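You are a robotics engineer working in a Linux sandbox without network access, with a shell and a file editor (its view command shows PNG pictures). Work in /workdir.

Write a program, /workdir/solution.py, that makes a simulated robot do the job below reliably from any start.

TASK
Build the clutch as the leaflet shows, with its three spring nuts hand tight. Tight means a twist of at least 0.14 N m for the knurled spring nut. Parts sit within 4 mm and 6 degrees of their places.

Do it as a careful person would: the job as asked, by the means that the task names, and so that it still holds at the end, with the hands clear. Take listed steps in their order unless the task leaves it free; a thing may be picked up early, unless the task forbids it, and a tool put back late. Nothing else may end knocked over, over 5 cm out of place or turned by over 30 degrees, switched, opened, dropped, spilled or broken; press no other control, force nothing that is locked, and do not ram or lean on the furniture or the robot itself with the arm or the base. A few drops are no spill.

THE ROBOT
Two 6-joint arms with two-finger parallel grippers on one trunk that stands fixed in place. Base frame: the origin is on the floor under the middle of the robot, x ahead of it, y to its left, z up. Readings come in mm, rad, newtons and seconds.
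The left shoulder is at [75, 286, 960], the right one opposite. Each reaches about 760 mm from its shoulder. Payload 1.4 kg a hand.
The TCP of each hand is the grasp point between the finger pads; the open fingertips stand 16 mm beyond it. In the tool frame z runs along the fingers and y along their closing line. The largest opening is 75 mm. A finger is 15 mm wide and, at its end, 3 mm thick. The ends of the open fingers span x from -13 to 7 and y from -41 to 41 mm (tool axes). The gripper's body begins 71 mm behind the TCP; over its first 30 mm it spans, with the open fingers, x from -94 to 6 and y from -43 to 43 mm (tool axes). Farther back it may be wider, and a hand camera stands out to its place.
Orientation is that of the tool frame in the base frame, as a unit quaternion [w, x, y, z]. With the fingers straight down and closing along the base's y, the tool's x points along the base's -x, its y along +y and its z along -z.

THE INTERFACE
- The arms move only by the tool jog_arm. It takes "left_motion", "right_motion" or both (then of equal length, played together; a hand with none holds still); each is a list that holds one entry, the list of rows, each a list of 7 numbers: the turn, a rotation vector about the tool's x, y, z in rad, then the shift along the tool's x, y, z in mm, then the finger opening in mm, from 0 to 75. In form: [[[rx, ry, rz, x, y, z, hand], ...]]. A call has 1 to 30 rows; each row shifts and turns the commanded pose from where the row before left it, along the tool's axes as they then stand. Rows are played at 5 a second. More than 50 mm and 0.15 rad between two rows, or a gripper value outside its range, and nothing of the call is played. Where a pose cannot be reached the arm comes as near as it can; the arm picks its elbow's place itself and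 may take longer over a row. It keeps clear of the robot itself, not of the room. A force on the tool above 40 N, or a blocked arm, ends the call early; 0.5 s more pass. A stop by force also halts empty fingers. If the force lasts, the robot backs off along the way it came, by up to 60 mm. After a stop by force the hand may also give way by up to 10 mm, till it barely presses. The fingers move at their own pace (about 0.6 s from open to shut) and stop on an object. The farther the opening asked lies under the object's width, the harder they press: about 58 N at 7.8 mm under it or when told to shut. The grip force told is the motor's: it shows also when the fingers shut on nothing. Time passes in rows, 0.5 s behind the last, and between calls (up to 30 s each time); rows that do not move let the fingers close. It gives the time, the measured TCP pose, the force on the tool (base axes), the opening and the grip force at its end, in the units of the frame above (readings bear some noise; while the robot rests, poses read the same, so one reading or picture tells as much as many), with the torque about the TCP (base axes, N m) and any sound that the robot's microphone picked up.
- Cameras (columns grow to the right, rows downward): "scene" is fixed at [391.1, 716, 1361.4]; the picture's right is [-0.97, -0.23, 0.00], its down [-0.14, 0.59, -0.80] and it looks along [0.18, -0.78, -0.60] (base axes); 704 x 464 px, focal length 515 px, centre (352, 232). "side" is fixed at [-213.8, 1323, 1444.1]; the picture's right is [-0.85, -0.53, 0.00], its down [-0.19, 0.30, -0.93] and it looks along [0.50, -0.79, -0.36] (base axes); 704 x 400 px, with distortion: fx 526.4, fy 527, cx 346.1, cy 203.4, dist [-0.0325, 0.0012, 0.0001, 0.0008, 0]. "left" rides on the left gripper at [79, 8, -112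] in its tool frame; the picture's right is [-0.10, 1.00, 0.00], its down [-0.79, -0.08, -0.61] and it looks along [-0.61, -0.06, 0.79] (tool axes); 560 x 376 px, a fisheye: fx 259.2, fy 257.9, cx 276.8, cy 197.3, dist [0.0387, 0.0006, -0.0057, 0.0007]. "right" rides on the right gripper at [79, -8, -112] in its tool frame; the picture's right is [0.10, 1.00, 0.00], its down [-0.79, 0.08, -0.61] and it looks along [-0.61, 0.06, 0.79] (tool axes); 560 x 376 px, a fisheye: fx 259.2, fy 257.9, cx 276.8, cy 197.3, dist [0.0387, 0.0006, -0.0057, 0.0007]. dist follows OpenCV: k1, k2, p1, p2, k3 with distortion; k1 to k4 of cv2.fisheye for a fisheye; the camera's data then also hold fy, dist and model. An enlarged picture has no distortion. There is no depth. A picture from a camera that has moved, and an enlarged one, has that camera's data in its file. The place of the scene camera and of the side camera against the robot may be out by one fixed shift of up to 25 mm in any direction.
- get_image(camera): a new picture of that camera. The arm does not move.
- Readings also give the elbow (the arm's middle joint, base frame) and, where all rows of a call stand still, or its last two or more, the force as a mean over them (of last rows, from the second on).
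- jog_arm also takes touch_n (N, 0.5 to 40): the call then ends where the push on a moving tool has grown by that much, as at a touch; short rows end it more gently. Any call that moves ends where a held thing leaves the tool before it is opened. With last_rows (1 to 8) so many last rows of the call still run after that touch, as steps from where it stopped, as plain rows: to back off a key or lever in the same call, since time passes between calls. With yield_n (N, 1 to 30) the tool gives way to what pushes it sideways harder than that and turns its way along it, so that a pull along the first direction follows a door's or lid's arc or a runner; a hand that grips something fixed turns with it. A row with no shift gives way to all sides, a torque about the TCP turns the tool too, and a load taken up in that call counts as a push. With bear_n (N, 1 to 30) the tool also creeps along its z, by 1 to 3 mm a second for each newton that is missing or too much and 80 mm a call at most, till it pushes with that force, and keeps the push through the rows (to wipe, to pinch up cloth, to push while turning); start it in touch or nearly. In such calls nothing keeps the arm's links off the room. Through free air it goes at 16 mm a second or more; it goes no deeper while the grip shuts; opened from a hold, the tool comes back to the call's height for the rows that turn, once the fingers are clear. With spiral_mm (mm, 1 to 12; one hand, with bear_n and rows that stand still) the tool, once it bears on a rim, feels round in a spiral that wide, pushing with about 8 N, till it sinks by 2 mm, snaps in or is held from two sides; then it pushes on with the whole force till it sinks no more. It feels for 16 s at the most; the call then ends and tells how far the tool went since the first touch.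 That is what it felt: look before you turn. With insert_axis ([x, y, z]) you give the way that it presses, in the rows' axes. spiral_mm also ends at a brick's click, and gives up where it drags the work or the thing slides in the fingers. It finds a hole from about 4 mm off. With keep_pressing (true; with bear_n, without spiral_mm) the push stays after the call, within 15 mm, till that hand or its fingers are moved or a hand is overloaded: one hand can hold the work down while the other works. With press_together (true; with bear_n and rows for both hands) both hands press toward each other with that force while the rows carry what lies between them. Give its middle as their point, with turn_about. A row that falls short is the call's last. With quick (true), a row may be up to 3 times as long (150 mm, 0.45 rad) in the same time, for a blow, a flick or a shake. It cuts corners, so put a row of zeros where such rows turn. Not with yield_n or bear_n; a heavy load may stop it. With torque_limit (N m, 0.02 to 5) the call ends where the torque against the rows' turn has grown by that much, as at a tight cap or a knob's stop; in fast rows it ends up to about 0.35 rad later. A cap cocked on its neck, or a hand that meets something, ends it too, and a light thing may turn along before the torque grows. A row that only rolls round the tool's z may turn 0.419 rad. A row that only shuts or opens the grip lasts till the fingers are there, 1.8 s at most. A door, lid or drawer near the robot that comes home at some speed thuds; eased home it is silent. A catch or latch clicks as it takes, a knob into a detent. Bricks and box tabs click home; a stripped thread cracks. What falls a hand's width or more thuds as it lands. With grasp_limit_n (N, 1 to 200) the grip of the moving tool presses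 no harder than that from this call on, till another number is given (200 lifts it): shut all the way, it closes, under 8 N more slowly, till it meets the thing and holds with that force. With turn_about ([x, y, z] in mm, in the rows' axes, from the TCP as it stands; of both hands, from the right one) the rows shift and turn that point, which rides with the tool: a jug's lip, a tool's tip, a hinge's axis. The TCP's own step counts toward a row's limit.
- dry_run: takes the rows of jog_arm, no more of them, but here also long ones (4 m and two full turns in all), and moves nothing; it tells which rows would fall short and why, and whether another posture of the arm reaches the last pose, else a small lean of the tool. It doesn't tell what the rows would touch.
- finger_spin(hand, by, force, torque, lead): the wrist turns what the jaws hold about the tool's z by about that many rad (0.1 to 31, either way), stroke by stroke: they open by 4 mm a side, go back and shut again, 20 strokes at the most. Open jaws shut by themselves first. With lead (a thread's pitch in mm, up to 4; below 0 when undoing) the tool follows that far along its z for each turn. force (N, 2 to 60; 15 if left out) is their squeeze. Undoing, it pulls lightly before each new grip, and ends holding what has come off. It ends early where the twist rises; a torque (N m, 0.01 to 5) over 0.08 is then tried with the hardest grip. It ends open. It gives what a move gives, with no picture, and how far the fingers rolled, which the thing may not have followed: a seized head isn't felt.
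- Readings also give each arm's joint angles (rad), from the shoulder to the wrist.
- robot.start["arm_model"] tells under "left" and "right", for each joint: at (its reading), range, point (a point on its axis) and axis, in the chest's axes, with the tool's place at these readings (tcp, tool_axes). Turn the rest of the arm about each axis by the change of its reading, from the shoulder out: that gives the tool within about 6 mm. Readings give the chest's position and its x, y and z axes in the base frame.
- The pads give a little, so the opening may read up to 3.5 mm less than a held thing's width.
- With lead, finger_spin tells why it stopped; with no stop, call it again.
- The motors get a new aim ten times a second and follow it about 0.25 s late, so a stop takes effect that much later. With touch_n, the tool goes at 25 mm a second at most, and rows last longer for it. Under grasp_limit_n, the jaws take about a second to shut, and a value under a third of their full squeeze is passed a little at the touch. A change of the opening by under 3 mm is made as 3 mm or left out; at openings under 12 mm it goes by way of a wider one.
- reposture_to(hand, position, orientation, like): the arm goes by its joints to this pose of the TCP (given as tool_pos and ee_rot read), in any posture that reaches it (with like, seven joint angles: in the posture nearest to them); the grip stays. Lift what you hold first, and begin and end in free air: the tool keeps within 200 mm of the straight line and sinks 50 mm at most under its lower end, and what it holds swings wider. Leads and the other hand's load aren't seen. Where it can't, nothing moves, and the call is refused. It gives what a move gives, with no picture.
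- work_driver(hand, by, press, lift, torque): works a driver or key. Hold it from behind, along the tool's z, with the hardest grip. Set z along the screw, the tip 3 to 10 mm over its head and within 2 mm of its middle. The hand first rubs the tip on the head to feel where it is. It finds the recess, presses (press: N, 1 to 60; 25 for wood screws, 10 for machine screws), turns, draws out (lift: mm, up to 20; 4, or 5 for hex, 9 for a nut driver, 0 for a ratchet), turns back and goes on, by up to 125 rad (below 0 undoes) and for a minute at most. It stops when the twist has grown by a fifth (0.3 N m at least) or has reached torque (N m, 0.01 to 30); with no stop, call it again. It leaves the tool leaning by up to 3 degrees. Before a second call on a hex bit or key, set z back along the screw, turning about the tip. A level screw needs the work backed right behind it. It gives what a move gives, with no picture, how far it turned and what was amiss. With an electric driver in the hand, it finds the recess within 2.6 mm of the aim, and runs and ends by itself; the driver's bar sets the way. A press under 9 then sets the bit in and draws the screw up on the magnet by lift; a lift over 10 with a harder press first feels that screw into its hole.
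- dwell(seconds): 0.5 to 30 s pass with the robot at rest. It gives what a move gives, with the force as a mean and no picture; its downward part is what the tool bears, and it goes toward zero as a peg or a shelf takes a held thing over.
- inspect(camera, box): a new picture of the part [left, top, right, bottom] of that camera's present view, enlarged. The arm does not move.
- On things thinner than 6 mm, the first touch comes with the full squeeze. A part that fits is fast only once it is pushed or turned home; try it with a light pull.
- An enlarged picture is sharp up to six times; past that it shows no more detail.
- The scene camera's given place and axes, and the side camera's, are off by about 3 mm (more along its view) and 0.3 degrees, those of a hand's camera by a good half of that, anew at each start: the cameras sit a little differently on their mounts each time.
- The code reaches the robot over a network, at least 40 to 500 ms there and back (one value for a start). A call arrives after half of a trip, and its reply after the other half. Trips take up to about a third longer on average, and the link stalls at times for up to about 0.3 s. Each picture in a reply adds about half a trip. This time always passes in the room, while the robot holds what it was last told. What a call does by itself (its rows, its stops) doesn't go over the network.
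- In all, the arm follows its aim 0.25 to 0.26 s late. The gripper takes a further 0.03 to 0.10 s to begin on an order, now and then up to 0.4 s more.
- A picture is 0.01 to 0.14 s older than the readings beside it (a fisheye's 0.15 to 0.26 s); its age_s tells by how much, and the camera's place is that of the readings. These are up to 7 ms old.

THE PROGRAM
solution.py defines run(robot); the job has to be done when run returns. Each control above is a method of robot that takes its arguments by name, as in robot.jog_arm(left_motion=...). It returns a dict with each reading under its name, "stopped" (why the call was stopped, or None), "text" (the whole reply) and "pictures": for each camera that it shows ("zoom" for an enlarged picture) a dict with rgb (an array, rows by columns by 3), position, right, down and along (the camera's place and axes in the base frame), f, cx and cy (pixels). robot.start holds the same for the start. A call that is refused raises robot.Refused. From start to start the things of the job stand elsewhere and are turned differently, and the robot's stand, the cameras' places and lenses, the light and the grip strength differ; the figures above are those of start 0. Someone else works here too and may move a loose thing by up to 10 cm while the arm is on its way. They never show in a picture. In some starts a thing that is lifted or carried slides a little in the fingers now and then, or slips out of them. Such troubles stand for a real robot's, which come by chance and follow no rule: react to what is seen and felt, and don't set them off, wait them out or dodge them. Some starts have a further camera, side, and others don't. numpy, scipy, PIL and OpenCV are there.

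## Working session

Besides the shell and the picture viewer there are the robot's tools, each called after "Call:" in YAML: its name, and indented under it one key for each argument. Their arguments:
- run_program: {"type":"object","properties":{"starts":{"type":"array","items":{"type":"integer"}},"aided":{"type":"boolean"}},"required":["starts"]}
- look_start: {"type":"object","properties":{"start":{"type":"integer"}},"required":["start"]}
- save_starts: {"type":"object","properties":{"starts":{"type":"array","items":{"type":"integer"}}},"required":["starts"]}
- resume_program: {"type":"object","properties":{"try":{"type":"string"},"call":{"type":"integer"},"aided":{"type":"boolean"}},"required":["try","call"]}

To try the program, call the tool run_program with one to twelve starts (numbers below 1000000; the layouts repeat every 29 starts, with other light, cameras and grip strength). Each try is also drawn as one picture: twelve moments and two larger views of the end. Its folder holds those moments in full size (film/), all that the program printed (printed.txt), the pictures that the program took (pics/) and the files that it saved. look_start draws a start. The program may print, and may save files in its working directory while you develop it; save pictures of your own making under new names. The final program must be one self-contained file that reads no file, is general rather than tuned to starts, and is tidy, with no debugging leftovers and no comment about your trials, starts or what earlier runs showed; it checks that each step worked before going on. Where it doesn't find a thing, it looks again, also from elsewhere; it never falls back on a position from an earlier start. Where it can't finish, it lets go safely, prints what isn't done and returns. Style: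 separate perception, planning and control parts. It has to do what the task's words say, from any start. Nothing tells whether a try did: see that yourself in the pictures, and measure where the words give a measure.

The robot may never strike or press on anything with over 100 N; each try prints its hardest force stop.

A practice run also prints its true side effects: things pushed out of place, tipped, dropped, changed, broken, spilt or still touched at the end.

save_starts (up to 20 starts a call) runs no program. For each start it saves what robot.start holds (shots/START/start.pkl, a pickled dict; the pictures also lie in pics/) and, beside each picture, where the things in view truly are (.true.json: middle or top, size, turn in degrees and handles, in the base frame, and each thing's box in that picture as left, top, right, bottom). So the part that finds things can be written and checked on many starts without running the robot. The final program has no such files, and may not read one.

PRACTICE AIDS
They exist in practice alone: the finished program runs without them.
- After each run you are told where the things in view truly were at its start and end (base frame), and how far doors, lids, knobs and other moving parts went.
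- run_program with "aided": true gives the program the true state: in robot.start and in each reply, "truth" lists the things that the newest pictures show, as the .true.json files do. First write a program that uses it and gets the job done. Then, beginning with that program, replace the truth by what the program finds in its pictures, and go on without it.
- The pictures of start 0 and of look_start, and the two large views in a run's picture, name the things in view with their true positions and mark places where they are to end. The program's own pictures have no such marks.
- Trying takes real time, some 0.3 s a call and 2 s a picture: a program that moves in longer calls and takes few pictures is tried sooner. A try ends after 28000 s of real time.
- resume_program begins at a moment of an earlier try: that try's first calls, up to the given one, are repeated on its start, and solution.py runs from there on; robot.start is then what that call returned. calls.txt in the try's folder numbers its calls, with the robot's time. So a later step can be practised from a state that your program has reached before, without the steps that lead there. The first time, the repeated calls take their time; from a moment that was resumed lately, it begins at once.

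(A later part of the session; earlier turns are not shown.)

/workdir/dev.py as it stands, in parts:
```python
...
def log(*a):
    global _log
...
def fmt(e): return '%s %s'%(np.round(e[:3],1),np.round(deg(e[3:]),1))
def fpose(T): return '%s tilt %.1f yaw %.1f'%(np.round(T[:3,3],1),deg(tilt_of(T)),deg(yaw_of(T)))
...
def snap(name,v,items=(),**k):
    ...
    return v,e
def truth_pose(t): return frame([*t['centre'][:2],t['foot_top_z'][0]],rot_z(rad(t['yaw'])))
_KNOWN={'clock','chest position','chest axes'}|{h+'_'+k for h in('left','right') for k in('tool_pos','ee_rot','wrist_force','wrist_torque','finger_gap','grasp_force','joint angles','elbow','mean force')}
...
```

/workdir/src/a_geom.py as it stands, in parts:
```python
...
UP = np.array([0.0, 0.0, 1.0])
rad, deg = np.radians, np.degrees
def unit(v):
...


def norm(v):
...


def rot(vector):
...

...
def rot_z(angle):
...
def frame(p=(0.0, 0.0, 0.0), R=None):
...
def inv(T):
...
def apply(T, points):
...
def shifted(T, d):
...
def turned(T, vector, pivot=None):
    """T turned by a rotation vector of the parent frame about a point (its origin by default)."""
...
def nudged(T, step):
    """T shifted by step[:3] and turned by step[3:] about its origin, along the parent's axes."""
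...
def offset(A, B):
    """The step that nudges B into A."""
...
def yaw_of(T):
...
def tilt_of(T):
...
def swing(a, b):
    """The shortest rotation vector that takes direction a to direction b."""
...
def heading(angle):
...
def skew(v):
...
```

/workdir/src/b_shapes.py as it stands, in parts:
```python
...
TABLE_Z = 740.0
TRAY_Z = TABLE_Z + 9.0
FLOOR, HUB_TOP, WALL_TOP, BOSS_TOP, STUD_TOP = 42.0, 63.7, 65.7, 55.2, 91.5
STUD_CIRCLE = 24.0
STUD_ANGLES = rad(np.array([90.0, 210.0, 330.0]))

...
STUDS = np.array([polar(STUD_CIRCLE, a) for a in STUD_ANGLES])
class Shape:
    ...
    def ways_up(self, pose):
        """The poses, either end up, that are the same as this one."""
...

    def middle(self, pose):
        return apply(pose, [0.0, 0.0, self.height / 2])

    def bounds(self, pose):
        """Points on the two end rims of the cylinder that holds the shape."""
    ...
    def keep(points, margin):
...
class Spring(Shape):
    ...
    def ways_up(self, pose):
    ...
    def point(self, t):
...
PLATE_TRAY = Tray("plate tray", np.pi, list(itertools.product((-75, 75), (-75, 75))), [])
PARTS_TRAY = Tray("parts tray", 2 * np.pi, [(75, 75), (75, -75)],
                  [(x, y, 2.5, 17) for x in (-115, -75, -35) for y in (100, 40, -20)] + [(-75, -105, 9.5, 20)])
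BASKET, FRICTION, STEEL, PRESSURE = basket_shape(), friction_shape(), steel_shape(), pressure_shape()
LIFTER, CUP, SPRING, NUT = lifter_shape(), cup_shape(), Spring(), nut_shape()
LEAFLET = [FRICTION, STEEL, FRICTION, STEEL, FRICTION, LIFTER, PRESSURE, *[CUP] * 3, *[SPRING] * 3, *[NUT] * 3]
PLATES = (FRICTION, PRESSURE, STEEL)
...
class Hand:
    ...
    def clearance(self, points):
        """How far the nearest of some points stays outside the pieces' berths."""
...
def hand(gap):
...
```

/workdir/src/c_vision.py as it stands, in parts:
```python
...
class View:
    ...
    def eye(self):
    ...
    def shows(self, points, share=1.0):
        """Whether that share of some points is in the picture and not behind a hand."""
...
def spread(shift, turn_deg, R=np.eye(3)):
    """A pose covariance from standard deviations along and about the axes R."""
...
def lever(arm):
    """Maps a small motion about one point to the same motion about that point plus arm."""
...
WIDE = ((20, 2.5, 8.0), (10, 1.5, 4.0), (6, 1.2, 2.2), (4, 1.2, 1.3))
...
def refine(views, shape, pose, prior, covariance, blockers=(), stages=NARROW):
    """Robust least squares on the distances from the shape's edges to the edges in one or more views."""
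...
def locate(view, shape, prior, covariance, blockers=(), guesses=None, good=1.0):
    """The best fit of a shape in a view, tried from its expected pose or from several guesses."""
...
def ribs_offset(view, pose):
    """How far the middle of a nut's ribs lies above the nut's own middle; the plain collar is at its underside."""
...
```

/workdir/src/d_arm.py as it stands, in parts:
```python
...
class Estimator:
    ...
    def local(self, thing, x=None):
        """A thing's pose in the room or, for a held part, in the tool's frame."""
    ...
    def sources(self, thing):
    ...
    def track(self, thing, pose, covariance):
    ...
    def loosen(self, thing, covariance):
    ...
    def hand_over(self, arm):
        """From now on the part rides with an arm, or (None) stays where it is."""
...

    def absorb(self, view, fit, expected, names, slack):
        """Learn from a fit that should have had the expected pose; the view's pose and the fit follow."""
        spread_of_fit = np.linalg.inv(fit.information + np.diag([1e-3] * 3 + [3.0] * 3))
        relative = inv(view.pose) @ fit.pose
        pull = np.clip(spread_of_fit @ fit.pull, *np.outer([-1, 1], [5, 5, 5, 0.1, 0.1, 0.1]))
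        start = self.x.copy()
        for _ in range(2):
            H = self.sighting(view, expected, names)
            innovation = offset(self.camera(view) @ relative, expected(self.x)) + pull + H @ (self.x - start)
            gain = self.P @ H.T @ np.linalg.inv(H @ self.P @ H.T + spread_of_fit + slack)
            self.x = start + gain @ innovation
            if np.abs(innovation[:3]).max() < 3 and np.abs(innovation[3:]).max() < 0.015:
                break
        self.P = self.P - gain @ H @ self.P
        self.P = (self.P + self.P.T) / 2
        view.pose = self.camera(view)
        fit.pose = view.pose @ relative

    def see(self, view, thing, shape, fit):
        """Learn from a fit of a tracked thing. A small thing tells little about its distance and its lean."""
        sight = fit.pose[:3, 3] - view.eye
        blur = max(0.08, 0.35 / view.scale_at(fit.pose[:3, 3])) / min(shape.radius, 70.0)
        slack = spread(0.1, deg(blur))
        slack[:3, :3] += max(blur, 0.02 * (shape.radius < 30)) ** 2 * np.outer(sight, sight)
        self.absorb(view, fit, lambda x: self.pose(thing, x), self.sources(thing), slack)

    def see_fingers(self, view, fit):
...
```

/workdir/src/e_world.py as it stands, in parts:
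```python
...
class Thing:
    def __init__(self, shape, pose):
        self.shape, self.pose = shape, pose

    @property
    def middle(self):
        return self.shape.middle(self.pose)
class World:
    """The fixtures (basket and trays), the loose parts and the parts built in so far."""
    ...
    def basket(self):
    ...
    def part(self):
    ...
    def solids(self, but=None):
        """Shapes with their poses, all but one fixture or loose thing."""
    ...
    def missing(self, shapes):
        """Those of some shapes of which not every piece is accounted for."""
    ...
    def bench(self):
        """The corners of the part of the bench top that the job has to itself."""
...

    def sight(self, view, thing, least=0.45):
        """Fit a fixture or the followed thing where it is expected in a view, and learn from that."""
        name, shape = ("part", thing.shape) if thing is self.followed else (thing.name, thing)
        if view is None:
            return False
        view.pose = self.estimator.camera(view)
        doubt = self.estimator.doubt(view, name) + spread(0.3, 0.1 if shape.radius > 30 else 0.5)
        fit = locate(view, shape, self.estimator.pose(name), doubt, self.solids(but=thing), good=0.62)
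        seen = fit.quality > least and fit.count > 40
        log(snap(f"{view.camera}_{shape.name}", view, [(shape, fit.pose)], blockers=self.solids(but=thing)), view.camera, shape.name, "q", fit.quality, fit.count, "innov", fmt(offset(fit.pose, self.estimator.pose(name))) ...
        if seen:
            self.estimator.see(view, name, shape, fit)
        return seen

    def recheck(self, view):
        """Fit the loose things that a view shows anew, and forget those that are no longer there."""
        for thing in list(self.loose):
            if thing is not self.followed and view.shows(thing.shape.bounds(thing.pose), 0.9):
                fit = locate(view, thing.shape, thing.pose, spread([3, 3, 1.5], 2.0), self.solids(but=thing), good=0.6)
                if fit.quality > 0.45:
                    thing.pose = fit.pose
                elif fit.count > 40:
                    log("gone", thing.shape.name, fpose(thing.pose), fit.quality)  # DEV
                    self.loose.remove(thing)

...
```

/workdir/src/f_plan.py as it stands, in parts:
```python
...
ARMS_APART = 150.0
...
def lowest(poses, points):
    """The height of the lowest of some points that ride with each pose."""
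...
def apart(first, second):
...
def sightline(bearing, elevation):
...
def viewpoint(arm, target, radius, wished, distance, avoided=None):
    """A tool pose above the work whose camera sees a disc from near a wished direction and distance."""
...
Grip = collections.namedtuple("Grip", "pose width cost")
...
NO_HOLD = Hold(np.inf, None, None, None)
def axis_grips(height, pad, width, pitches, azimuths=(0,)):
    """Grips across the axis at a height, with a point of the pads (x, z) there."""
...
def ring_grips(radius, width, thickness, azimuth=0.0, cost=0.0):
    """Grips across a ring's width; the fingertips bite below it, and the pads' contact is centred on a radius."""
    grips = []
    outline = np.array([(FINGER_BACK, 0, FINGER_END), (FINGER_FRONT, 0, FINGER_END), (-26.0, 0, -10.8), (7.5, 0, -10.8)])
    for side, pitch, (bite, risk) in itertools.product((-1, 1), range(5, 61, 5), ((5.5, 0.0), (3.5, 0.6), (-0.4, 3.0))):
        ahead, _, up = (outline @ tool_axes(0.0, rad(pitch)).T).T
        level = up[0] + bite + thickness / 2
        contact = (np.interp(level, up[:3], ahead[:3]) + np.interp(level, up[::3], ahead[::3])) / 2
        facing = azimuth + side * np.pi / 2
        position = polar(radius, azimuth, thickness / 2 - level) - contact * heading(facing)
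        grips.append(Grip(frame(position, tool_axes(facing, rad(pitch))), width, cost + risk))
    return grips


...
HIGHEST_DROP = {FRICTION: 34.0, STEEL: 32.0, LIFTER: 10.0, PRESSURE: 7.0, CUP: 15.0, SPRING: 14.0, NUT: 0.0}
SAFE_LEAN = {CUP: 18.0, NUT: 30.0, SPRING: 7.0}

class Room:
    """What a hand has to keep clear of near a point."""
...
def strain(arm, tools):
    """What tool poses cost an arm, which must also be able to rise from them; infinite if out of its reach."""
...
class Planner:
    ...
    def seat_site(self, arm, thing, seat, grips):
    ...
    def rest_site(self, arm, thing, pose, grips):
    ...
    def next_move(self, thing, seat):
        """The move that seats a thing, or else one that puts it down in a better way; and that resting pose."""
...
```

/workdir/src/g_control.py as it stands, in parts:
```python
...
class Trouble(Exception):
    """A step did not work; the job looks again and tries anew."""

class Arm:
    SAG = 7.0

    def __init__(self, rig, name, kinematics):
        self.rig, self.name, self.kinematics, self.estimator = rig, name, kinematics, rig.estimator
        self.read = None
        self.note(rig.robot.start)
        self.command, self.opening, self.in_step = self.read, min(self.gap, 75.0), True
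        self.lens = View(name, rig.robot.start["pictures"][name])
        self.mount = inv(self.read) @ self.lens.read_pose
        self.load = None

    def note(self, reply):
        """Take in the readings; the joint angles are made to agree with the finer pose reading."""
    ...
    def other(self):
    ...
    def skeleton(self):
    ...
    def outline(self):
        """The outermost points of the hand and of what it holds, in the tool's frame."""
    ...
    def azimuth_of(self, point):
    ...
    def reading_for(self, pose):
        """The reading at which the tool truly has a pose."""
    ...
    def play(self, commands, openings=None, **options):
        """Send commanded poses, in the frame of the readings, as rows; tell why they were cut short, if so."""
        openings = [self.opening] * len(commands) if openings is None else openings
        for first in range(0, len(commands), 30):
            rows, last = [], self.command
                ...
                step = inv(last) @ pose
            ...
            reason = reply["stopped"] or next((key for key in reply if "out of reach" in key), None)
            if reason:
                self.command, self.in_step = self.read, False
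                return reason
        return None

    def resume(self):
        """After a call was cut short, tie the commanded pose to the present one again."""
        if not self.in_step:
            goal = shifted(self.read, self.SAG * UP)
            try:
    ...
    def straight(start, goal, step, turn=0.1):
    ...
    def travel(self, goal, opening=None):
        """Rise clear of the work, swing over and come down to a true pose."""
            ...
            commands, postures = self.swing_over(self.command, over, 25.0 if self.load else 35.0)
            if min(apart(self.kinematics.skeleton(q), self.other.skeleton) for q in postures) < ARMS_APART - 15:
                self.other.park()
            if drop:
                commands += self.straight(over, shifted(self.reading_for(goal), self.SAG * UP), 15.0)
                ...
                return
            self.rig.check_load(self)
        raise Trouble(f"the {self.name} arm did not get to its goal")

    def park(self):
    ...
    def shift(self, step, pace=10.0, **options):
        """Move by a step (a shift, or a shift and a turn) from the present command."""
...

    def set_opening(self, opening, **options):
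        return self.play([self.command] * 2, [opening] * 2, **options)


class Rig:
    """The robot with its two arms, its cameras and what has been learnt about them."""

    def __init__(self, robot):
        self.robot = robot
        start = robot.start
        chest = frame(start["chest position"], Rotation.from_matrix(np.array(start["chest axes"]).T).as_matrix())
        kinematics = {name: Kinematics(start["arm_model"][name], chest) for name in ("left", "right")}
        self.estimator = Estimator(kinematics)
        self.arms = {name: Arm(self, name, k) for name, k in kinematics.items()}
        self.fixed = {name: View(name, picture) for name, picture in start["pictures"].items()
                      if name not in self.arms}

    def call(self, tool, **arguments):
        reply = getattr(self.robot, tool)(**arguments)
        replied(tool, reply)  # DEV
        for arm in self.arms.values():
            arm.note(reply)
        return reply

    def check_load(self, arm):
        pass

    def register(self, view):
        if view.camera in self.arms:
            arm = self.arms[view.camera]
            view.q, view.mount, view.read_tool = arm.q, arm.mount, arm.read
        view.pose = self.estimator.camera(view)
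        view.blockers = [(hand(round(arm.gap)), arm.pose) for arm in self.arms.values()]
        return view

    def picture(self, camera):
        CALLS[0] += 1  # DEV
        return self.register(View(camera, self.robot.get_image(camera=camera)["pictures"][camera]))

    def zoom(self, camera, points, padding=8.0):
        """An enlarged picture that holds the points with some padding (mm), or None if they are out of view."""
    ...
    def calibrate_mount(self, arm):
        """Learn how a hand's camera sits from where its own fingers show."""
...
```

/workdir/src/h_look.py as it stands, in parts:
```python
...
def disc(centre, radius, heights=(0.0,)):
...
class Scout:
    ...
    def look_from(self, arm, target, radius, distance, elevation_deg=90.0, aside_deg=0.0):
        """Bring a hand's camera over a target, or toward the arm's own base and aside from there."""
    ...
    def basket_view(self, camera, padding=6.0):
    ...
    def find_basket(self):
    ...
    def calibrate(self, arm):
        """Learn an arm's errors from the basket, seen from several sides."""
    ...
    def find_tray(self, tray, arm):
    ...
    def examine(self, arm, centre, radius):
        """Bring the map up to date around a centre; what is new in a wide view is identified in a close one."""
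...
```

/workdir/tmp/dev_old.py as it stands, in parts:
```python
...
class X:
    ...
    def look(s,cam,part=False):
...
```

```bash
cd /workdir && python3 - <<'E'
def sub(p,a,b,n=1):
    s=open(p).read();assert a in s,(p,a);open(p,'w').write(s.replace(a,b,n))
# ---- shapes
sub('src/b_shapes.py','''    def middle(self, pose):
''','''    def untwisted(self, pose, like):
        """A pose of a round shape, with the spin about its axis taken from another pose."""
        return pose if self.period else frame(pose[:3, 3], rot(swing(like[:3, 2], pose[:3, 2])) @ like[:3, :3])

    def middle(self, pose):
''')
# ---- estimator: gate, respin
sub('src/d_arm.py','''    def absorb(self, view, fit, expected, names, slack):
        """Learn from a fit that should have had the expected pose; the view's pose and the fit follow."""
''','''    def absorb(self, view, fit, expected, names, slack, gate=np.inf):
        """Learn from a fit that should have had the expected pose, unless it is too far off; view and fit follow."""
''')
sub('src/d_arm.py','''            gain = self.P @ H.T @ np.linalg.inv(H @ self.P @ H.T + spread_of_fit + slack)
            self.x = start + gain @ innovation
''','''            weight = np.linalg.inv(H @ self.P @ H.T + spread_of_fit + slack)
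            self.last_surprise = innovation @ weight @ innovation  # DEV
            if innovation @ weight @ innovation > gate:
                self.x = start
                return False
            gain = self.P @ H.T @ weight
            self.x = start + gain @ innovation
''')
sub('src/d_arm.py','''        fit.pose = view.pose @ relative

    def see(self, view, thing, shape, fit):''','''        fit.pose = view.pose @ relative
        return True

    def see(self, view, thing, shape, fit, gate=np.inf):''')
sub('src/d_arm.py','''        self.absorb(view, fit, lambda x: self.pose(thing, x), self.sources(thing), slack)
''','''        if shape is SPRING:
            slack += spread([0, 0, 1.5], [0, 0, 20], fit.pose[:3, :3])
        if not shape.period:
            self.reference[thing] = self.reference[thing] @ frame(R=rot_z(yaw_of(inv(self.pose(thing)) @ fit.pose)))
        return self.absorb(view, fit, lambda x: self.pose(thing, x), self.sources(thing), slack, gate)
''')
# ---- world
sub('src/e_world.py','''        self.shape, self.pose = shape, pose

''','''        self.shape, self.pose = shape, pose
        self.failures, self.ribs = 0, 0.0

''')
s=open('src/e_world.py').read()
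a=s.index('    def sight(self');b=s.index('    def recheck(')
s=s[:a]+'''    def rest_height(self, thing):
        """The height of the floor or rails on which a thing stands level, or None if it lies or leans."""
        floor, most = self.floor(thing.middle), 2.5 if thing.shape in PLATES else 8.0
        for height in (floor, TRAY_Z + 9.0)[:1 + (thing.shape in PLATES)]:
            if tilt_of(thing.pose) < rad(most) and abs(thing.pose[2, 3] - height) < 3.0:
                return height
        return None

    def follow(self, thing):
        """Have the filter track a loose thing."""
        self.unfollow()
        height, spin = self.rest_height(thing), 3.0 if thing.shape.period else 0.1
        if height is None:
            covariance = spread(3.0, 0) + spread(0, [5, 5, spin], thing.pose[:3, :3])
        else:
            thing.pose = frame([*thing.pose[:2, 3], height], rot_z(yaw_of(thing.pose)))
            covariance = spread([3, 3, 0.25], [0.2, 0.2, spin])
        self.estimator.track("part", thing.pose, covariance)
        self.followed = thing

    def unfollow(self):
        if self.followed:
            self.followed.pose = self.part
        self.followed = self.estimator.holder = None

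    def forget(self, thing):
        if thing is self.followed:
            self.unfollow()
        self.loose = [other for other in self.loose if other is not thing]

    def slip(self, shift, turn_deg):
        """The covariance of the followed part's own pose after a slip in the fingers, or a knock."""
        pose = self.estimator.local("part")
        pivot = [2.0, 0.0, 11.0] if self.estimator.holder else self.followed.shape.middle(pose)
        carry = lever(pose[:3, 3] - pivot)
        return carry @ spread(shift, turn_deg) @ carry.T

    def sight(self, view, thing, least=0.45):
        """Fit a fixture or the followed thing where it is expected in a view, and learn from that."""
        if view is None:
            return False
        estimator = self.estimator
        name, shape = ("part", thing.shape) if thing is self.followed else (thing.name, thing)
        view.pose, expected, solids = estimator.camera(view), estimator.pose(name), self.solids(but=thing)
        doubt, guesses = estimator.doubt(view, name) + spread(0.3, 0.1 if shape.radius > 30 else 0.5), [expected]
        if shape is SPRING:
            doubt += spread(0, [0, 0, 90], expected[:3, :3])
            guesses += [expected @ frame(R=rot_z(a)) for a in rad([120, -120])]
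        fit = locate(view, shape, expected, doubt, solids, guesses, good=0.62)
        if name == "part" and fit.quality < 0.62 and view.camera in estimator.errors:
            slip, holder = self.slip([2.5, 1.0, 2.5], [3, 8, 3]) if estimator.holder else self.slip(3.0, 4.0), estimator.holder
            axes = np.kron(np.eye(2), holder.pose[:3, :3] if holder else np.eye(3))
            wider = locate(view, shape, expected, doubt + axes @ slip @ axes.T, solids, guesses, good=0.62)
            fit = wider if wider.quality > fit.quality + 0.08 else fit
        seen = fit.quality > least and fit.count > 40
        note = (snap(f"{view.camera}_{shape.name}", view, [(shape, fit.pose)], blockers=solids), view.camera, shape.name.split()[-1], "q", fit.quality, fit.count, "innov", fmt(offset(shape.untwisted(fit.pose, expected), expected)))  # DEV
        if name == "part": keep(f"{note[0][1:]}_{view.camera}", view, shape=shape.name, pose=fit.pose, expected=expected, doubt=doubt, q=fit.quality, held=estimator.holder and estimator.holder.pose, solids=[(s.name, p) for s, p in solids])  # DEV
        if seen and shape is NUT:
            thing.ribs += ribs_offset(view, fit.pose)
            note += ("ribs", thing.ribs)  # DEV
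        if seen and not estimator.see(view, name, shape, fit, gate=30.0 if name == "part" else np.inf):
            note += ("SLIP %.0f" % estimator.last_surprise,)  # DEV
            estimator.loosen(name, self.slip(2.5, 5.0))
            estimator.see(view, name, shape, fit)
        log(*note, "sur %.0f" % estimator.last_surprise if seen else "UNSEEN")  # DEV
        return seen

'''+s[b:]
open('src/e_world.py','w').write(s)
sub('src/e_world.py','''                    self.loose.remove(thing)''','''                    self.forget(thing)''')
# ---- planner
sub('src/f_plan.py','((5.5, 0.0), (3.5, 0.6), (-0.4, 3.0))','((5.5, 0.0), (4.0, 0.6))')
open('src/f_plan.py','a').write('''
    def placing(self, arm, thing, width, seat=None, rest=None):
        """The best hold for letting go of the held thing, as it now sits in the hand, at a seat or a resting pose."""
        grips = [Grip(inv(self.world.estimator.local("part")), width, 0.0)]
        site = self.seat_site(arm, thing, seat, grips) if rest is None else self.rest_site(arm, thing, rest, grips)
        return None if site.best(0) is NO_HOLD else site.best(0)

    def seat(self, shape):
        """Where the next part of a shape goes, in the basket's frame; a nut is first set on its stud's end."""
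        built = self.world.built
        stack = FLOOR + sum(other.height for other, _ in built if other in (FRICTION, STEEL))
        if shape in PLATES or shape is LIFTER:
            return frame((FLOOR if shape is LIFTER else stack) * UP)
        plate = next(pose for other, pose in built if other is PRESSURE)
        stud = next(stud for stud in STUDS if all(other is not shape or norm(pose[:2, 3] - stud[:2]) > 10 for other, pose in built))
        guides = [pose[:3, 3] for other, pose in built if other is CUP] if shape is SPRING else apply(plate, STUDS)
        guide = min(guides, key=lambda point: norm((point - stud)[:2]))
        share, height = {CUP: (0.6, CUP_SEAT), SPRING: (1.0, CUP_SEAT + 1.5), NUT: (0.0, NUT_START)}[shape]
        return frame([*(stud + share * (guide - stud))[:2], height])

    def strokes(self, nut, widest=rad(90)):
        """The arm, its grip at the start of a clockwise stroke and the angle of the stroke that turns a nut best."""
        pose = frame([*nut.pose[:2, 3], TABLE_Z + NUT_SEAT])
        room, step, best = Room(self.world, pose[:3, 3], but=nut), rad(5), (-np.inf, None, None, 0.0)
        for arm, pitch in itertools.product(self.arms, range(5, 71, 5)):
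            azimuths = deg(arm.azimuth_of(pose[:3, 3])) + np.arange(70, -71, -5)
            grips = np.array([grip.pose for grip in axis_grips(7.5, (1.5, 10.0), 18.3, [pitch], azimuths)])
            costs, run = strain(arm, pose @ grips), []
            for i in range(len(grips)):
                free = costs[i] < 1.1 and room.clearance(pose @ grips[i], NUT_OPENING) > 2.0
                run = (run + [i])[-int(widest / step) - 1:] if free else []
                worth = step * len(run) - 0.5 * costs[run].max(initial=0.0)
                if len(run) > 4 and worth > best[0]:
                    best = worth, arm, grips[run[0]], step * (len(run) - 1)
        return best[1:]
''')
sub('src/f_plan.py','SAFE_LEAN =','NUT_OPENING = 28.0\nSAFE_LEAN =')
sub('src/b_shapes.py','STUD_CIRCLE = 24.0\n','CUP_SEAT, NUT_START, NUT_SEAT = 48.5, 88.2, 82.0\nSTUD_CIRCLE = 24.0\n')
# ---- arm
sub('src/g_control.py','''        self.load = None

    def note''','''        self.load, self.load_gap, self.hang = None, 0.0, 0.0

    def note''')
sub('src/g_control.py','''            if reason:
                self.command, self.in_step = self.read, False
                return reason
        return None
''','''            if reason:
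                self.command, self.in_step = shifted(self.read, self.SAG * UP), False
            if self.load and self.gap < self.load_gap - 4.0:
                self.load = None
                raise Dropped(f"a part slipped out of the {self.name} hand")
            if reason:
                return reason
        return None
''')
sub('src/g_control.py','''class Arm:
''','''class Dropped(Trouble):
    pass


class Arm:
''')
sub('src/g_control.py','''                return
            self.rig.check_load(self)
''','''                self.hang = self.read[2, 3] - self.command[2, 3]
                return
''')
sub('src/g_control.py','''    def check_load(self, arm):
        pass

''','')
sub('src/g_control.py','''            if min(apart(self.kinematics.skeleton(q), self.other.skeleton) for q in postures) < ARMS_APART - 15:
                self.other.park()
''','''            if min(apart(self.kinematics.skeleton(q), self.other.skeleton) for q in postures) < ARMS_APART - 25:
                self.other.park()
''')
sub('src/g_control.py','''    def set_opening(self, opening, **options):
        return self.play([self.command] * 2, [opening] * 2, **options)
''','''    def set_opening(self, opening, **options):
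        return self.play([self.command] * 2, [opening] * 2, **options)

    @property
    def pressing(self):
        """How much farther (mm) the command lies below the tool than when it came down through free air."""
        return self.read[2, 3] - self.command[2, 3] - self.hang

    def miss(self, goal, point):
        """What a point of the tool still has to shift, and the tool to turn, to reach a goal pose."""
        pose = self.pose
        return np.r_[apply(goal, point) - apply(pose, point), offset(goal, pose)[3:]]

    def correct(self, step, point):
        """Shift and turn the command about a point of the tool, never far from where the tool is."""
        wanted = turned(shifted(self.command, step[:3]), step[3:], apply(self.command, point) + step[:3])
        resting = shifted(self.read, self.SAG * UP)
        limit = np.r_[[9.0] * 2, 16.0, [rad(6)] * 3] + np.abs(step) * (norm(step[:3]) > 8)
        commands = self.straight(self.command, nudged(resting, np.clip(offset(wanted, resting), -limit, limit)), 6.0, 0.05)
        if self.play(commands + commands[-1:]):
            raise Trouble(f"the {self.name} arm was stopped")

    def settle(self, goal, point, across, upright, turn_deg, tries=8):
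        """Correct the command until the tool rests at a goal pose, within some tolerances; tell if it does."""
        trace = []  # DEV
        for attempt in range(tries + 1):
            miss = self.miss(goal, point)
            trace.append(fmt(miss))  # DEV
            close = norm(miss[:2]) < across and abs(miss[2]) < upright and norm(miss[3:]) < rad(turn_deg)
            if close or attempt == tries:
                log("  settle", attempt, trace[0], "->", trace[-1], "press %.1f" % self.pressing, "" if close else "UNSETTLED")  # DEV
                return close
            miss[2] *= abs(miss[2]) > 0.6 * upright
            self.correct(0.8 * miss, point)

    def lower(self, goal, point, pace=3.0, most=7.0):
        """Come straight down to a goal pose, pressing no farther than most; tell the height that is left."""
        trace = []  # DEV
        for _ in range(40):
            miss = self.miss(goal, point)
            trace.append("%.1f,%.1f,%.1f/%.0f" % (*miss[:3], self.pressing))  # DEV
            if miss[2] > -0.7 or self.pressing > most:
                break
            step = miss * np.r_[[0.7 if norm(miss[:2]) > 0.3 else 0.0] * 2, 1.0, [0.5] * 3]
            step[2] = max(step[2], -pace)
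            self.correct(step, point)
        log("  lower", " ".join(trace), "turn", np.round(deg(miss[3:]), 1))  # DEV
        return -miss[2]
''')
E
cat >> src/h_look.py <<'E'

    def nearest_arm(self, point):
        return min(self.rig.arms.values(), key=lambda arm: norm((point - arm.kinematics.base)[:2]))

    def survey(self):
        """Find the basket and the trays, get to know both arms, and map the parts."""
        for arm in self.rig.arms.values():
            self.rig.calibrate_mount(arm)
        self.find_basket()
        for tray, arm in zip((PLATE_TRAY, PARTS_TRAY), (self.rig.arms["left"], self.rig.arms["right"])):
            arm.other.park()
            self.calibrate(arm)
            self.find_tray(tray, arm)
            self.examine(arm, self.rig.estimator.pose(tray.name)[:3, 3], 170)
        self.search(set(LEAFLET), rounds=1)

    def search(self, shapes, near=None, rounds=2):
        """Look over the bench, first near a point if there is one, until no piece of some shapes is missing."""
        world = self.world
        parts, plates = (self.rig.estimator.pose(tray.name) for tray in (PARTS_TRAY, PLATE_TRAY))
        stations = [*apply(parts, [(-100, 90, 0), (-100, -80, 0), (-130, 230, 0), (70, 90, 0), (70, -80, 0)]),
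                    *apply(plates, [(-100, -90, 0), (-100, 80, 0), (70, -90, 0), (70, 80, 0)]), world.basket[:3, 3]]
        if near is not None:
            spot = np.r_[near[:2], TABLE_Z]
            stations = [spot] + sorted(stations, key=lambda station: norm(station - spot))
        for elevation, aside in ((90, 0), (60, 70), (60, -70))[:rounds]:
            for station in stations:
                if not world.missing(shapes):
                    return
                log("search", [s.name for s in world.missing(shapes)], np.round(station))  # DEV
                arm = self.nearest_arm(station)
                self.look_from(arm, station, 125, 310, elevation, aside)
                if norm(station - world.basket[:3, 3]) < 220:
                    world.sight(self.basket_view(arm.name), BASKET)
                self.examine(arm, station, 130)

    def part_view(self, camera, padding=9.0):
        return self.rig.zoom(camera, self.world.followed.shape.bounds(self.world.part), padding)

    def study(self, thing):
        """Look closely at a thing and its neighbours, and from more sides if it does not stand level."""
        world, arm, middle = self.world, self.nearest_arm(thing.middle), thing.middle
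        world.unfollow()
        self.look_from(arm, middle, 60 + thing.shape.radius, 250, 80)
        self.examine(arm, np.r_[middle[:2], TABLE_Z], 60 + thing.shape.radius)
        if thing not in world.loose:
            raise Lost(f"the {thing.shape.name} is no longer where it was", middle)
        world.follow(thing)
        seen = world.sight(self.part_view(arm.name), thing)
        for aside in (-60, 60) if world.rest_height(thing) is None or not seen else ():
            self.look_from(arm, middle, 20 + thing.shape.radius, 190, 50, aside)
            self.sight_fixtures(arm, middle)
            seen |= world.sight(self.part_view(arm.name), thing)
        if not seen:
            world.forget(thing)
            raise Lost(f"the {thing.shape.name} is not what it seemed", middle)
        thing.pose = world.part

    def sight_fixtures(self, arm, point):
        """Tie a hand's camera to the trays near a point."""
        view = self.rig.zoom(arm.name, disc(np.r_[point[:2], TABLE_Z], 120), 0)
        for tray in (PARTS_TRAY, PLATE_TRAY):
            if norm((self.rig.estimator.pose(tray.name)[:3, 3] - point)[:2]) < 230:
                self.world.sight(view, tray)

    def post_witness(self, arm, tools):
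        """Have the other hand's camera watch the basket, clear of an arm that will take some tool poses."""
        witness, target = arm.other, self.world.basket[:3, 3] + 75 * UP
        postures = np.vstack([arm.q, arm.postures(np.array(tools))[0]])
        postures = np.vstack([np.linspace(a, b, 4) for a, b in zip(postures, postures[1:])])
        avoided = np.vstack([arm.kinematics.skeleton(q) for q in postures])
        watching = norm(witness.camera[:3, 3] - target) < 430 and self.rig.register(witness.lens).shows(disc(target, 65))
        if not watching or apart(witness.skeleton, avoided) < ARMS_APART - 10:
            wished = sightline(np.sign(witness.kinematics.base[1]) * rad(100), rad(38))
            pose = viewpoint(witness, target, 75, wished, 290, avoided)
            witness.park() if pose is None else witness.travel(pose)

    def watch(self, arm, cameras=()):
        """Sight the basket and the followed part from an arm's own camera and from others; count where it was seen."""
        world, thing, seen = self.world, self.world.followed, 0
        for camera in (arm.name, *cameras):
            lens = self.rig.register(self.rig.arms[camera].lens if camera in self.rig.arms else self.rig.fixed[camera])
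            if camera != arm.name and len(lens.outline(thing.shape, world.part, world.solids(but=thing))[0]) < 50:
                continue
            view = self.rig.zoom(camera, np.vstack([disc(world.basket[:3, 3], 68, (35, 95)), thing.shape.bounds(world.part)]), 5)
            if world.sight(view, BASKET):
                close_up = camera == arm.name and thing.shape not in PLATES
                seen += world.sight(self.part_view(camera) if close_up else view, thing)
        return seen

    def find_seated(self, arm, thing, guesses):
        """The pose near one of some guesses (in the basket's frame) at which a part that was let go shows best."""
        world = self.world
        world.forget(thing)
        self.look_from(arm, world.basket[:3, 3] + 60 * UP, 75, 215, 60)
        views = [view for view in map(self.basket_view, self.rig.arms) if world.sight(view, BASKET)]
        for view in views:
            view.pose = self.rig.estimator.camera(view)
        keep(f"seated{len(world.built)}_{CALLS[0]}", views[0], others=[(v.camera, cv2.imencode('.png', v.rgb)[1], v.pose, v.focal, v.centre) for v in views[1:]], shape=thing.shape.name, guesses=guesses, basket=world.basket, solids=[(s.name, p) for s, p in world.solids()])  # DEV
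        covariance = spread([1.5, 1.5, 2.0], [2.5, 2.5, 90 if thing.shape is SPRING else 2.0])
        fits = [refine(views, thing.shape, world.basket @ guess, world.basket @ guess, covariance, world.solids(), WIDE)
                for guess in guesses]
        best = max(fits, key=lambda fit: fit.score)
        log("seated", [snap("seated", v, [(thing.shape, best.pose)], blockers=world.solids()) for v in views], " ".join("%.2f(%.0f,t%.0f)" % (f.quality, f.pose[2, 3] - TABLE_Z, deg(tilt_of(f.pose))) for f in fits), fpose(inv(world.basket) @ best.pose))  # DEV
        return inv(world.basket) @ best.pose if best.quality > 0.4 else None
E
python3 - <<'E'
def sub(p,a,b,n=1):
    s=open(p).read();assert a in s,(p,a);open(p,'w').write(s.replace(a,b,n))
sub('/workdir/src/g_control.py','''class Dropped(Trouble):
    pass
''','''class Lost(Trouble):
    """A part is no longer where it was; it is likely to be near a place."""

    def __init__(self, message, place):
        super().__init__(message)
        self.place = place
''')
sub('/workdir/src/g_control.py','''raise Dropped(f"a part slipped out of the {self.name} hand")''','''raise Lost(f"a part slipped out of the {self.name} hand", self.pose[:3, 3])''')
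E
cat > src/i_work.py <<'E'
from h_look import *


# ======================================================================================
# CONTROL 3: picking, placing and turning
# ======================================================================================
PAD = np.array([2.0, 0.0, 11.0])
SQUEEZE = {FRICTION: 40.0, STEEL: 40.0, PRESSURE: 50.0, LIFTER: 30.0, CUP: 30.0, SPRING: 25.0, NUT: 30.0}
RUNNING_SQUEEZE, TIGHTENING_SQUEEZE, TIGHT_TWIST = 14.0, 45.0, 0.22
# For each part: the height at which it first meets the clutch, and how well (mm, degrees) it is lined up there.
ENTRIES = {FRICTION: (WALL_TOP, 0.45, 0.6), STEEL: (WALL_TOP, 0.45, 0.8), LIFTER: (BOSS_TOP, 0.5, 1.5),
           PRESSURE: (HUB_TOP, 0.5, 0.6), CUP: (STUD_TOP, 0.5, 1.2), SPRING: (CUP_SEAT + CUP.height, 0.6, 1.2),
           NUT: (STUD_TOP, 0.4, 0.8)}


class Worker:
    def __init__(self, rig, world, scout, planner):
        self.rig, self.world, self.scout, self.planner = rig, world, scout, planner
        self.estimator = rig.estimator

    def approach(self, arm, thing, tool, opening, look):
        """Bring the open fingers down around the followed thing, looking at it on the way; tool is the planned pose."""
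        world, planned = self.world, thing.pose

        def goal(height=0.0):
            return shifted(thing.shape.untwisted(world.part, planned) @ inv(planned) @ tool, height * UP)
        tips = lowest(tool, hand(round(opening)).corners[:2].reshape(-1, 3))
        above = 7.0 + (thing.shape.bounds(planned)[:, 2].max() - tips if thing.shape is not PRESSURE else 11.0)
        arm.travel(goal(above + 40), opening)
        seen = look()
        arm.shift(arm.miss(goal(above + 2), PAD))
        arm.hang = arm.read[2, 3] - arm.command[2, 3]
        if not (look() or seen):
            raise Lost(f"the {thing.shape.name} is no longer where it was", thing.middle)
        arm.settle(goal(above), PAD, 1.0, 4.0, 1.0)
        arm.lower(goal(), PAD, 5.0)
        look()
        if not arm.settle(goal(), PAD, 1.0, 1.0, 1.2, tries=5) and norm(arm.miss(goal(), PAD)[:3]) > 2.5:
            raise Trouble(f"the fingers did not get around the {thing.shape.name}")

    def pick(self, move, thing):
        arm, world = move.arm, self.world
        way = max(thing.shape.ways_up(thing.pose), key=lambda pose: pose[:3, 2] @ move.pick.part[:3, 2])
        if way is not thing.pose:
            self.estimator.reference["part"] = self.estimator.reference["part"] @ inv(thing.pose) @ way
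            thing.pose = world.part
        self.approach(arm, thing, move.pick.tool, move.pick.opening, lambda: world.sight(self.scout.part_view(arm.name), thing))
        tell("before grip", world, thing)  # DEV
        arm.set_opening(0.0, grasp_limit_n=SQUEEZE[thing.shape])
        log("grip", arm.gap, "expected", move.width)  # DEV
        if not -4.0 < arm.gap - move.width < 2.5:
            arm.set_opening(move.pick.opening)
            raise Trouble(f"the grip on the {thing.shape.name} failed")
        self.estimator.hand_over(arm)
        self.estimator.loosen("part", world.slip([0.4, 1.2, 0.4], [2.0, 1.0, 2.0]))
        arm.load, arm.load_gap = thing.shape, arm.gap
        arm.shift(45 * UP, 6.0)
        if not world.sight(self.scout.part_view(arm.name, 14.0), thing):
            raise Trouble(f"the {thing.shape.name} does not sit well in the hand")
        log("in hand", fmt(offset(thing.shape.untwisted(self.estimator.local("part"), inv(move.pick.tool) @ thing.pose), inv(move.pick.tool) @ thing.pose)))  # DEV

    def aim(self, hold, wanted):
        """The tool pose that gives the held part a wanted pose, and the part's foot in the tool's frame."""
        held = self.world.followed.shape.untwisted(self.estimator.local("part"), inv(hold.tool) @ hold.part)
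        return wanted @ inv(held), held[:3, 3]

    def let_go(self, arm, opening):
        """Open the fingers and rise clear; the part stays on the map where it was."""
        self.estimator.hand_over(None)
        arm.load = None
        arm.set_opening(opening)
        arm.shift((30 + max(arm.pressing, 0)) * UP, 5.0)

    def put_down(self, arm, thing, width, rest):
        """Set the held thing down at a resting pose on the bench."""
        hold = self.planner.placing(arm, thing, width, rest=rest)
        if hold is None:
            raise Trouble(f"the {thing.shape.name} cannot be put down as it sits in the hand")
        arm.travel(self.aim(hold, shifted(hold.part, 20 * UP))[0])
        self.scout.sight_fixtures(arm, rest[:3, 3])
        self.world.sight(self.scout.part_view(arm.name), thing)
        arm.settle(*self.aim(hold, shifted(hold.part, 10 * UP)), 2.0, 4.0, 1.2)
        arm.lower(*self.aim(hold, shifted(hold.part, -0.7 * UP)), most=4.0)
        self.let_go(arm, hold.opening)
        self.world.unfollow()
        thing.pose = shifted(rest, 0.0) if tilt_of(rest) < 0.1 and not thing.shape.period else thing.pose
        tell("put down", self.world, thing)  # DEV

    def line_up(self, arm, hold, wanted, cameras):
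        """Hold the part at a pose in the basket's frame, as pictures taken at rest confirm."""
        _, across, turn_deg = ENTRIES[self.world.followed.shape]
        for _ in range(5):
            arm.settle(*self.aim(hold, self.world.basket @ wanted), across, 2.5, turn_deg)
            if not self.scout.watch(arm, cameras):
                raise Trouble("the part in the hand cannot be seen")
            miss = arm.miss(*self.aim(hold, self.world.basket @ wanted))
            log("  lined", fmt(miss))  # DEV
            if norm(miss[:2]) < across + 0.15 and norm(miss[3:]) < rad(1.3 * turn_deg):
                return
            cameras = ()

    def insert(self, arm, thing, width, seat):
        """Lower the held part into its seat as far as the fingers allow, and tell the pose at which it was let go."""
        world, shape = self.world, thing.shape
        hold = self.planner.placing(arm, thing, width, seat=seat)
        if hold is None:
            raise Trouble(f"the {shape.name} cannot be seated as it sits in the hand")
        release, entry = inv(world.basket) @ hold.part, ENTRIES[shape][0]
        log("placing", fpose(release), "pitch %.0f" % deg(np.arccos(-hold.tool[2, 2])), "cost", hold.cost)  # DEV

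        def at(height, aside=(0.0, 0.0)):
            return frame([*(release[:2, 3] + aside), height], release[:3, :3])
        high = self.aim(hold, world.basket @ at(STUD_TOP + 10))[0]
        self.scout.post_witness(arm, [shifted(high, 60 * UP), hold.tool])
        arm.travel(high)
        self.scout.watch(arm, (arm.other.name, *self.rig.fixed))
        hover = max(entry + 5.0, release[2, 3])
        if hover < STUD_TOP:
            arm.settle(*self.aim(hold, world.basket @ at(STUD_TOP + 8)), 1.0, 4.0, 1.2)
            arm.lower(*self.aim(hold, world.basket @ at(hover + 1.0)), 7.0)
        outward = apply(frame(R=world.basket[:3, :3].T), unit(hold.tool[:3, 1] @ skew(UP)))[:2]
        for aside in (0.0, 0.0, 1.0, -1.0, 2.0, -2.0):
            self.line_up(arm, hold, at(hover, aside * outward), (arm.other.name,))
            left = arm.lower(*self.aim(hold, world.basket @ at(release[2, 3] - (shape is NUT), aside * outward)))
            tell("lowered", world, thing)  # DEV
            if release[2, 3] + left < max(entry - 1.5, release[2, 3] + 2.0) + (shape is NUT) and (shape is not CUP or left < 6):
                break
            log("BLOCKED", left)  # DEV
            arm.shift((hover - release[2, 3] - left + arm.pressing + 14) * UP, 5.0)
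            self.estimator.loosen("part", world.slip(0.7, 2.0))
        else:
            raise Trouble(f"the {shape.name} does not go in")
        if shape is NUT:
            arm.play(self.turn_commands(arm, world.part[:3, 3], rad(-40), rad(5)))
        else:
            world.sight(self.scout.part_view(arm.name), thing)
        release = inv(world.basket) @ world.part
        log("release", fpose(release))  # DEV
        self.let_go(arm, hold.opening)
        return release

    @staticmethod
    def turn_commands(arm, axis_point, angle, step):
        """Commands that turn the tool about the vertical through a point, and follow a thread of 1 mm."""
        start, lag = arm.pose, offset(arm.command, arm.read)
        count = int(np.ceil(abs(angle) / step))
        turns = angle * np.arange(1, count + 1) / count
        return [nudged(arm.reading_for(shifted(turned(start, a * UP, axis_point), a / (2 * np.pi) * UP)), lag) for a in turns]

    def reach_nut(self, nut):
        """Bring open fingers around a nut on its stud, at the start of a stroke; tell the arm, the grip and the stroke."""
        arm, grip, stroke = self.planner.strokes(nut)
        if arm is None:
            raise Trouble("a nut is out of reach")
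        log("strokes", arm.name, "pitch %.0f" % deg(np.arccos(-grip[2, 2])), "stroke %.0f" % deg(stroke))  # DEV
        nut.pose = frame(nut.pose[:3, 3])
        tool = nut.pose @ grip
        self.scout.post_witness(arm, [shifted(tool, 60 * UP), tool, turned(tool, -stroke * UP, nut.pose[:3, 3])])
        self.world.loose.append(nut)
        self.estimator.track("part", nut.pose, spread([0.5, 0.5, 1.5], [0.5, 0.5, 0.1]))
        self.world.followed = nut
        self.approach(arm, nut, tool, NUT_OPENING, lambda: self.scout.watch(arm))
        return arm, grip, stroke

    def run_down(self, nut):
        """Turn a nut down its stud with a light grip, stroke by stroke, until it no longer sinks."""
        arm, grip, stroke = self.reach_nut(nut)
        foot, start = self.world.part[:3, 3], self.world.part[2, 3]
        turned_by = 0.0
        while turned_by < 2 * np.pi * (start - TABLE_Z - NUT_SEAT + 0.3):
            there = self.turn_commands(arm, foot, -stroke, 0.135)
            back = [shifted(pose, -stroke / (2 * np.pi) * UP * (i + 1) / len(there)) for i, pose in enumerate(there[-2::-1] + [arm.command])]
            commands = [arm.command] + there + there[-1:] * 2 + back + back[-1:]
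            openings = [0.0] * (len(there) + 2) + [NUT_OPENING] * (len(back) + 2)
            if arm.play(commands, openings, grasp_limit_n=RUNNING_SQUEEZE):
                raise Trouble("a stroke on a nut was cut short")
            turned_by += stroke - rad(3)
            foot[2] = max(start - turned_by / (2 * np.pi), TABLE_Z + NUT_SEAT)
            log("  stroke", "%.0f" % deg(turned_by), fmt(arm.miss(frame(foot) @ grip, PAD)))  # DEV
            arm.settle(frame(foot) @ grip, PAD, 1.5, 2.0, 2.5, tries=3)
        self.world.followed.pose = frame(foot)
        tell("run down", self.world, nut)  # DEV
        return arm, frame(foot) @ grip, stroke

    def tighten(self, arm, tool, foot, stroke):
        """Turn with a hard grip until the twist stops the hand twice in a row; tell if it did."""
        stops = 0
        for _ in range(14):
            arm.settle(tool, PAD, 1.0, 1.5, 2.5, tries=4)
            arm.set_opening(0.0, grasp_limit_n=TIGHTENING_SQUEEZE)
            start = arm.pose
            reason = arm.play(self.turn_commands(arm, foot, -min(stroke, rad(59)), rad(2)), torque_limit=TIGHT_TWIST)
            log("  tighten", reason, "turned %.1f" % deg(offset(arm.pose, start)[5]), "gap", arm.gap)  # DEV
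            stops = stops + 1 if reason and "torque" in reason else 0
            arm.set_opening(NUT_OPENING)
            if stops == 2:
                return True
            arm.play(self.turn_commands(arm, foot, offset(tool, arm.pose)[5], 0.1))
        return False
E
cat > src/j_job.py <<'E'
from i_work import *


# ======================================================================================
# THE JOB
# ======================================================================================
class Job:
    def __init__(self, robot):
        self.rig = Rig(robot)
        self.world = World(self.rig.estimator)
        self.scout = Scout(self.rig, self.world)
        self.planner = Planner(self.rig.arms.values(), self.world)
        self.worker = Worker(self.rig, self.world, self.scout, self.planner)

    def choose(self, shape, near):
        """The handiest loose part of a shape; the bench is searched if one is missing."""
        world = self.world
        if near is not None or not any(thing.shape is shape for thing in world.loose):
            self.scout.search([shape], near, rounds=1 if any(thing.shape is shape for thing in world.loose) else 3)
        things = [thing for thing in world.loose if thing.shape is shape]
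        if not things:
            raise Trouble(f"no {shape.name} was found")
        return min(things, key=lambda thing: (thing.failures, world.rest_height(thing) is None, -thing.middle[1]))

    def guesses(self, shape, seat, release):
        """Poses that a part may have after it was let go: in its seat, stuck at the entry, or jammed askew."""
        home = frame(seat[:3, 3], rot_z(yaw_of(release)))
        stuck = shifted(home, (min(ENTRIES[shape][0], release[2, 3]) - seat[2, 3]) * UP)
        poses = [home, stuck]
        if shape in PLATES:
            rise = stuck[2, 3] - home[2, 3]
            poses += [turned(shifted(home, rise / 2 * UP), rise / 115 * heading(a)) for a in np.arange(6) * np.pi / 3]
        if shape is SPRING:
            poses += [home @ frame(R=rot_z(a)) for a in rad([120, -120])]
        return poses

    def try_part(self, thing, seat):
        """Move a part once; tell whether that seated it."""
        world, shape = self.world, thing.shape
        self.scout.study(thing)
        move, rest = self.planner.next_move(thing, seat)
        if move is None:
            raise Trouble(f"the {shape.name} cannot be gripped")
        log("MOVE", shape.name, fpose(thing.pose), move.arm.name, "cost", move.cost, "pitch %.0f" % deg(np.arccos(-move.pick.tool[2, 2])), "rest", rest is not None and fpose(rest))  # DEV
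        self.worker.pick(move, thing)
        if rest is not None:
            self.worker.put_down(move.arm, thing, move.width, rest)
            return False
        release = self.worker.insert(move.arm, thing, move.width, seat)
        pose = self.scout.find_seated(move.arm, thing, self.guesses(shape, seat, release))
        tell("seated", world, thing, world.basket @ seat)  # DEV
        if pose is None or norm(pose[:2, 3] - seat[:2, 3]) > 3 or abs(pose[2, 3] - seat[2, 3]) > 2.2 or tilt_of(pose) > rad(4):
            log("NOT SEATED")  # DEV
            pose = frame(seat[:3, 3], rot_z(yaw_of(release)))
        if shape is NUT:
            thing.pose = world.basket @ frame([*seat[:2, 3], pose[2, 3]])
            arm, tool, stroke = self.worker.run_down(thing)
            tight = self.worker.tighten(arm, tool, thing.pose[:3, 3], stroke)
            log("TIGHT", tight)  # DEV
            arm.shift(40 * UP, 5.0)
            seat = frame([*seat[:2, 3], NUT_SEAT])
            pose = self.scout.find_seated(arm, thing, [seat, shifted(seat, 4 * UP)])
            tell("tight", world, thing, world.basket @ seat)  # DEV
        world.built.append((shape, frame([*pose[:2, 3], seat[2, 3]], rot_z(yaw_of(pose)))))
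        return True

    def fit(self, shape):
        near = None
        for _ in range(8):
            thing = self.choose(shape, near)
            near = None
            try:
                if self.try_part(thing, self.planner.seat(shape)):
                    return
            except Trouble as trouble:
                log("TROUBLE", trouble)  # DEV
                thing.failures += 1
                if isinstance(trouble, Lost):
                    self.world.forget(thing)
                    near = trouble.place
                if any(arm.load for arm in self.rig.arms.values()):
                    raise
        raise Trouble(f"the {shape.name} could not be fitted")

    def build(self):
        self.scout.survey()
        log("SURVEYED", "missing", [s.name for s in self.world.missing(set(LEAFLET))])  # DEV
        for shape in LEAFLET:
            self.fit(shape)
        for arm in self.rig.arms.values():
            arm.park()


def run(robot):
    try:
        Job(robot).build()
    except Trouble as trouble:
        log("GAVE UP", trouble)  # DEV
        print("Not done:", trouble)
E
cat >> dev.py <<'E'
ROBOT=[None];TRUTH=[None];TB=[None]
def tell(what,world,thing,pose=None):
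    """compare the believed pose of a thing with the truth (aided runs only), in the basket's frame"""
    r=ROBOT[0]
    if r is None or not r.start.get('truth'):return
    if TB[0] is None:TB[0]=truth_pose([t for t in r.start['truth'] if t['name']==BASKET.name][0])
    pose=pose if pose is not None else world.part if thing is world.followed else thing.pose
    mid=thing.shape.middle(pose)-world.basket[:3,3]+TB[0][:3,3]
    ts=[t for t in TRUTH[0] or [] if t['name']==thing.shape.name]
    if what!='before grip':ts=[t for t in r.get_image(camera='scene')['truth'] if t['name']==thing.shape.name]
    t=min(ts,key=lambda t:norm(t['centre']-mid),default=None)
    log('  TRUTH',what,t and (np.round(t['centre']-mid,1),'tilt',t['tilt'],'believed %.0f'%deg(tilt_of(pose)),'z',t['foot_top_z']))
_rep=replied
def replied(tool,r):
    if r.get('truth'):TRUTH[0]=r['truth']
    _rep(tool,r)
E
cat > solution.py <<'E'
import sys; sys.path.insert(0,'/workdir'); sys.path.insert(0,'/workdir/src')
import j_job,dev,time,traceback
def run(robot):
    dev.ROBOT[0]=robot;dev.TRUTH[0]=robot.start.get('truth')
    try: j_job.run(robot)
    except Exception: dev.log('CRASH',traceback.format_exc())
    dev.log('END cpu',time.process_time())
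E
python3 -c "
import sys; sys.path.insert(0,'/workdir'); sys.path.insert(0,'/workdir/src')
import j_job"; python3 -m pyflakes src/*.py 2>/dev/null | grep -v "may be undefined\|import \*" | head
```

```text
(no output)
```

Call:
run_program:
  starts: [23]
  aided: true

```text
start 23: the program ran to its end; ended at 0 s after 0 calls; force stops 0; side effects: none; picture: runs/022_start23/film.png
truly, at the start (base frame, mm): clutch basket middle [502.0, -14.0, 786.0], turned -84.0 degrees; friction plate middle [456.0, 166.0, 760.0], turned -87.0 degrees; steel plate middle [449.0, 316.0, 759.0], turned -87.0 degrees; friction plate middle [599.0, 323.0, 760.0], turned -87.0 degrees; steel plate middle [606.0, 173.0, 759.0], turned -87.0 degrees; friction plate middle [620.0, -190.0, 760.0], turned -90.0 degrees; clutch lifter middle [489.0, -395.0, 759.0], turned 152.0 degrees; pressure plate middle [620.0, -340.0, 770.0], turned -90.0 degrees; spring cup middle [525.0, -176.0, 760.0], turned -94.0 degrees; clutch spring middle [483.0, -130.0, 765.0], turned -177.0 degrees; spring cup middle [417.0, -282.0, 760.0], turned -156.0 degrees; clutch spring middle [469.0, -334.0, 765.0], turned 91.0 degrees; spring cup middle [471.0, -286.0, 760.0], turned 108.0 degrees; clutch spring middle [520.0, -344.0, 765.0], turned -110.0 degrees; knurled spring nut middle [430.0, -165.0, 755.0], turned -90.0 degrees; knurled spring nut middle [471.0, -240.0, 755.0], turned 131.0 degrees
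truly, at the end (base frame, mm): clutch basket middle [502.0, -14.0, 786.0], turned -84.0 degrees; friction plate middle [456.0, 166.0, 760.0], turned -87.0 degrees; steel plate middle [449.0, 316.0, 759.0], turned -87.0 degrees; friction plate middle [599.0, 323.0, 760.0], turned -87.0 degrees; steel plate middle [606.0, 173.0, 759.0], turned -87.0 degrees; friction plate middle [620.0, -190.0, 760.0], turned -90.0 degrees; clutch lifter middle [489.0, -395.0, 759.0], turned 152.0 degrees; pressure plate middle [620.0, -340.0, 770.0], turned -90.0 degrees; spring cup middle [525.0, -176.0, 760.0], turned -94.0 degrees; clutch spring middle [483.0, -130.0, 765.0], turned -177.0 degrees; spring cup middle [417.0, -282.0, 760.0], turned -156.0 degrees; clutch spring middle [469.0, -334.0, 765.0], turned 91.0 degrees; spring cup middle [471.0, -286.0, 760.0], turned 108.0 degrees; clutch spring middle [520.0, -344.0, 765.0], turned -110.0 degrees; knurled spring nut middle [430.0, -165.0, 755.0], turned -90.0 degrees; knurled spring nut middle [471.0, -240.0, 755.0], turned 131.0 degrees
```

```bash
cd /workdir && ./L | cut -c1-210 | tail -n +18 | head -120
```

```text
    return polish(view, shape, best, prior, covariance, blockers)
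  File "/workdir/src/c_vision.py", line 224, in polish
    starts = [fit.pose] + ([] if end_on else shape.lookalikes(fit.pose))
                                             ^^^^^^^^^^^^^^^^
AttributeError: 'Fingers' object has no attribute 'lookalikes'

   0 c0 END cpu 0.55
```

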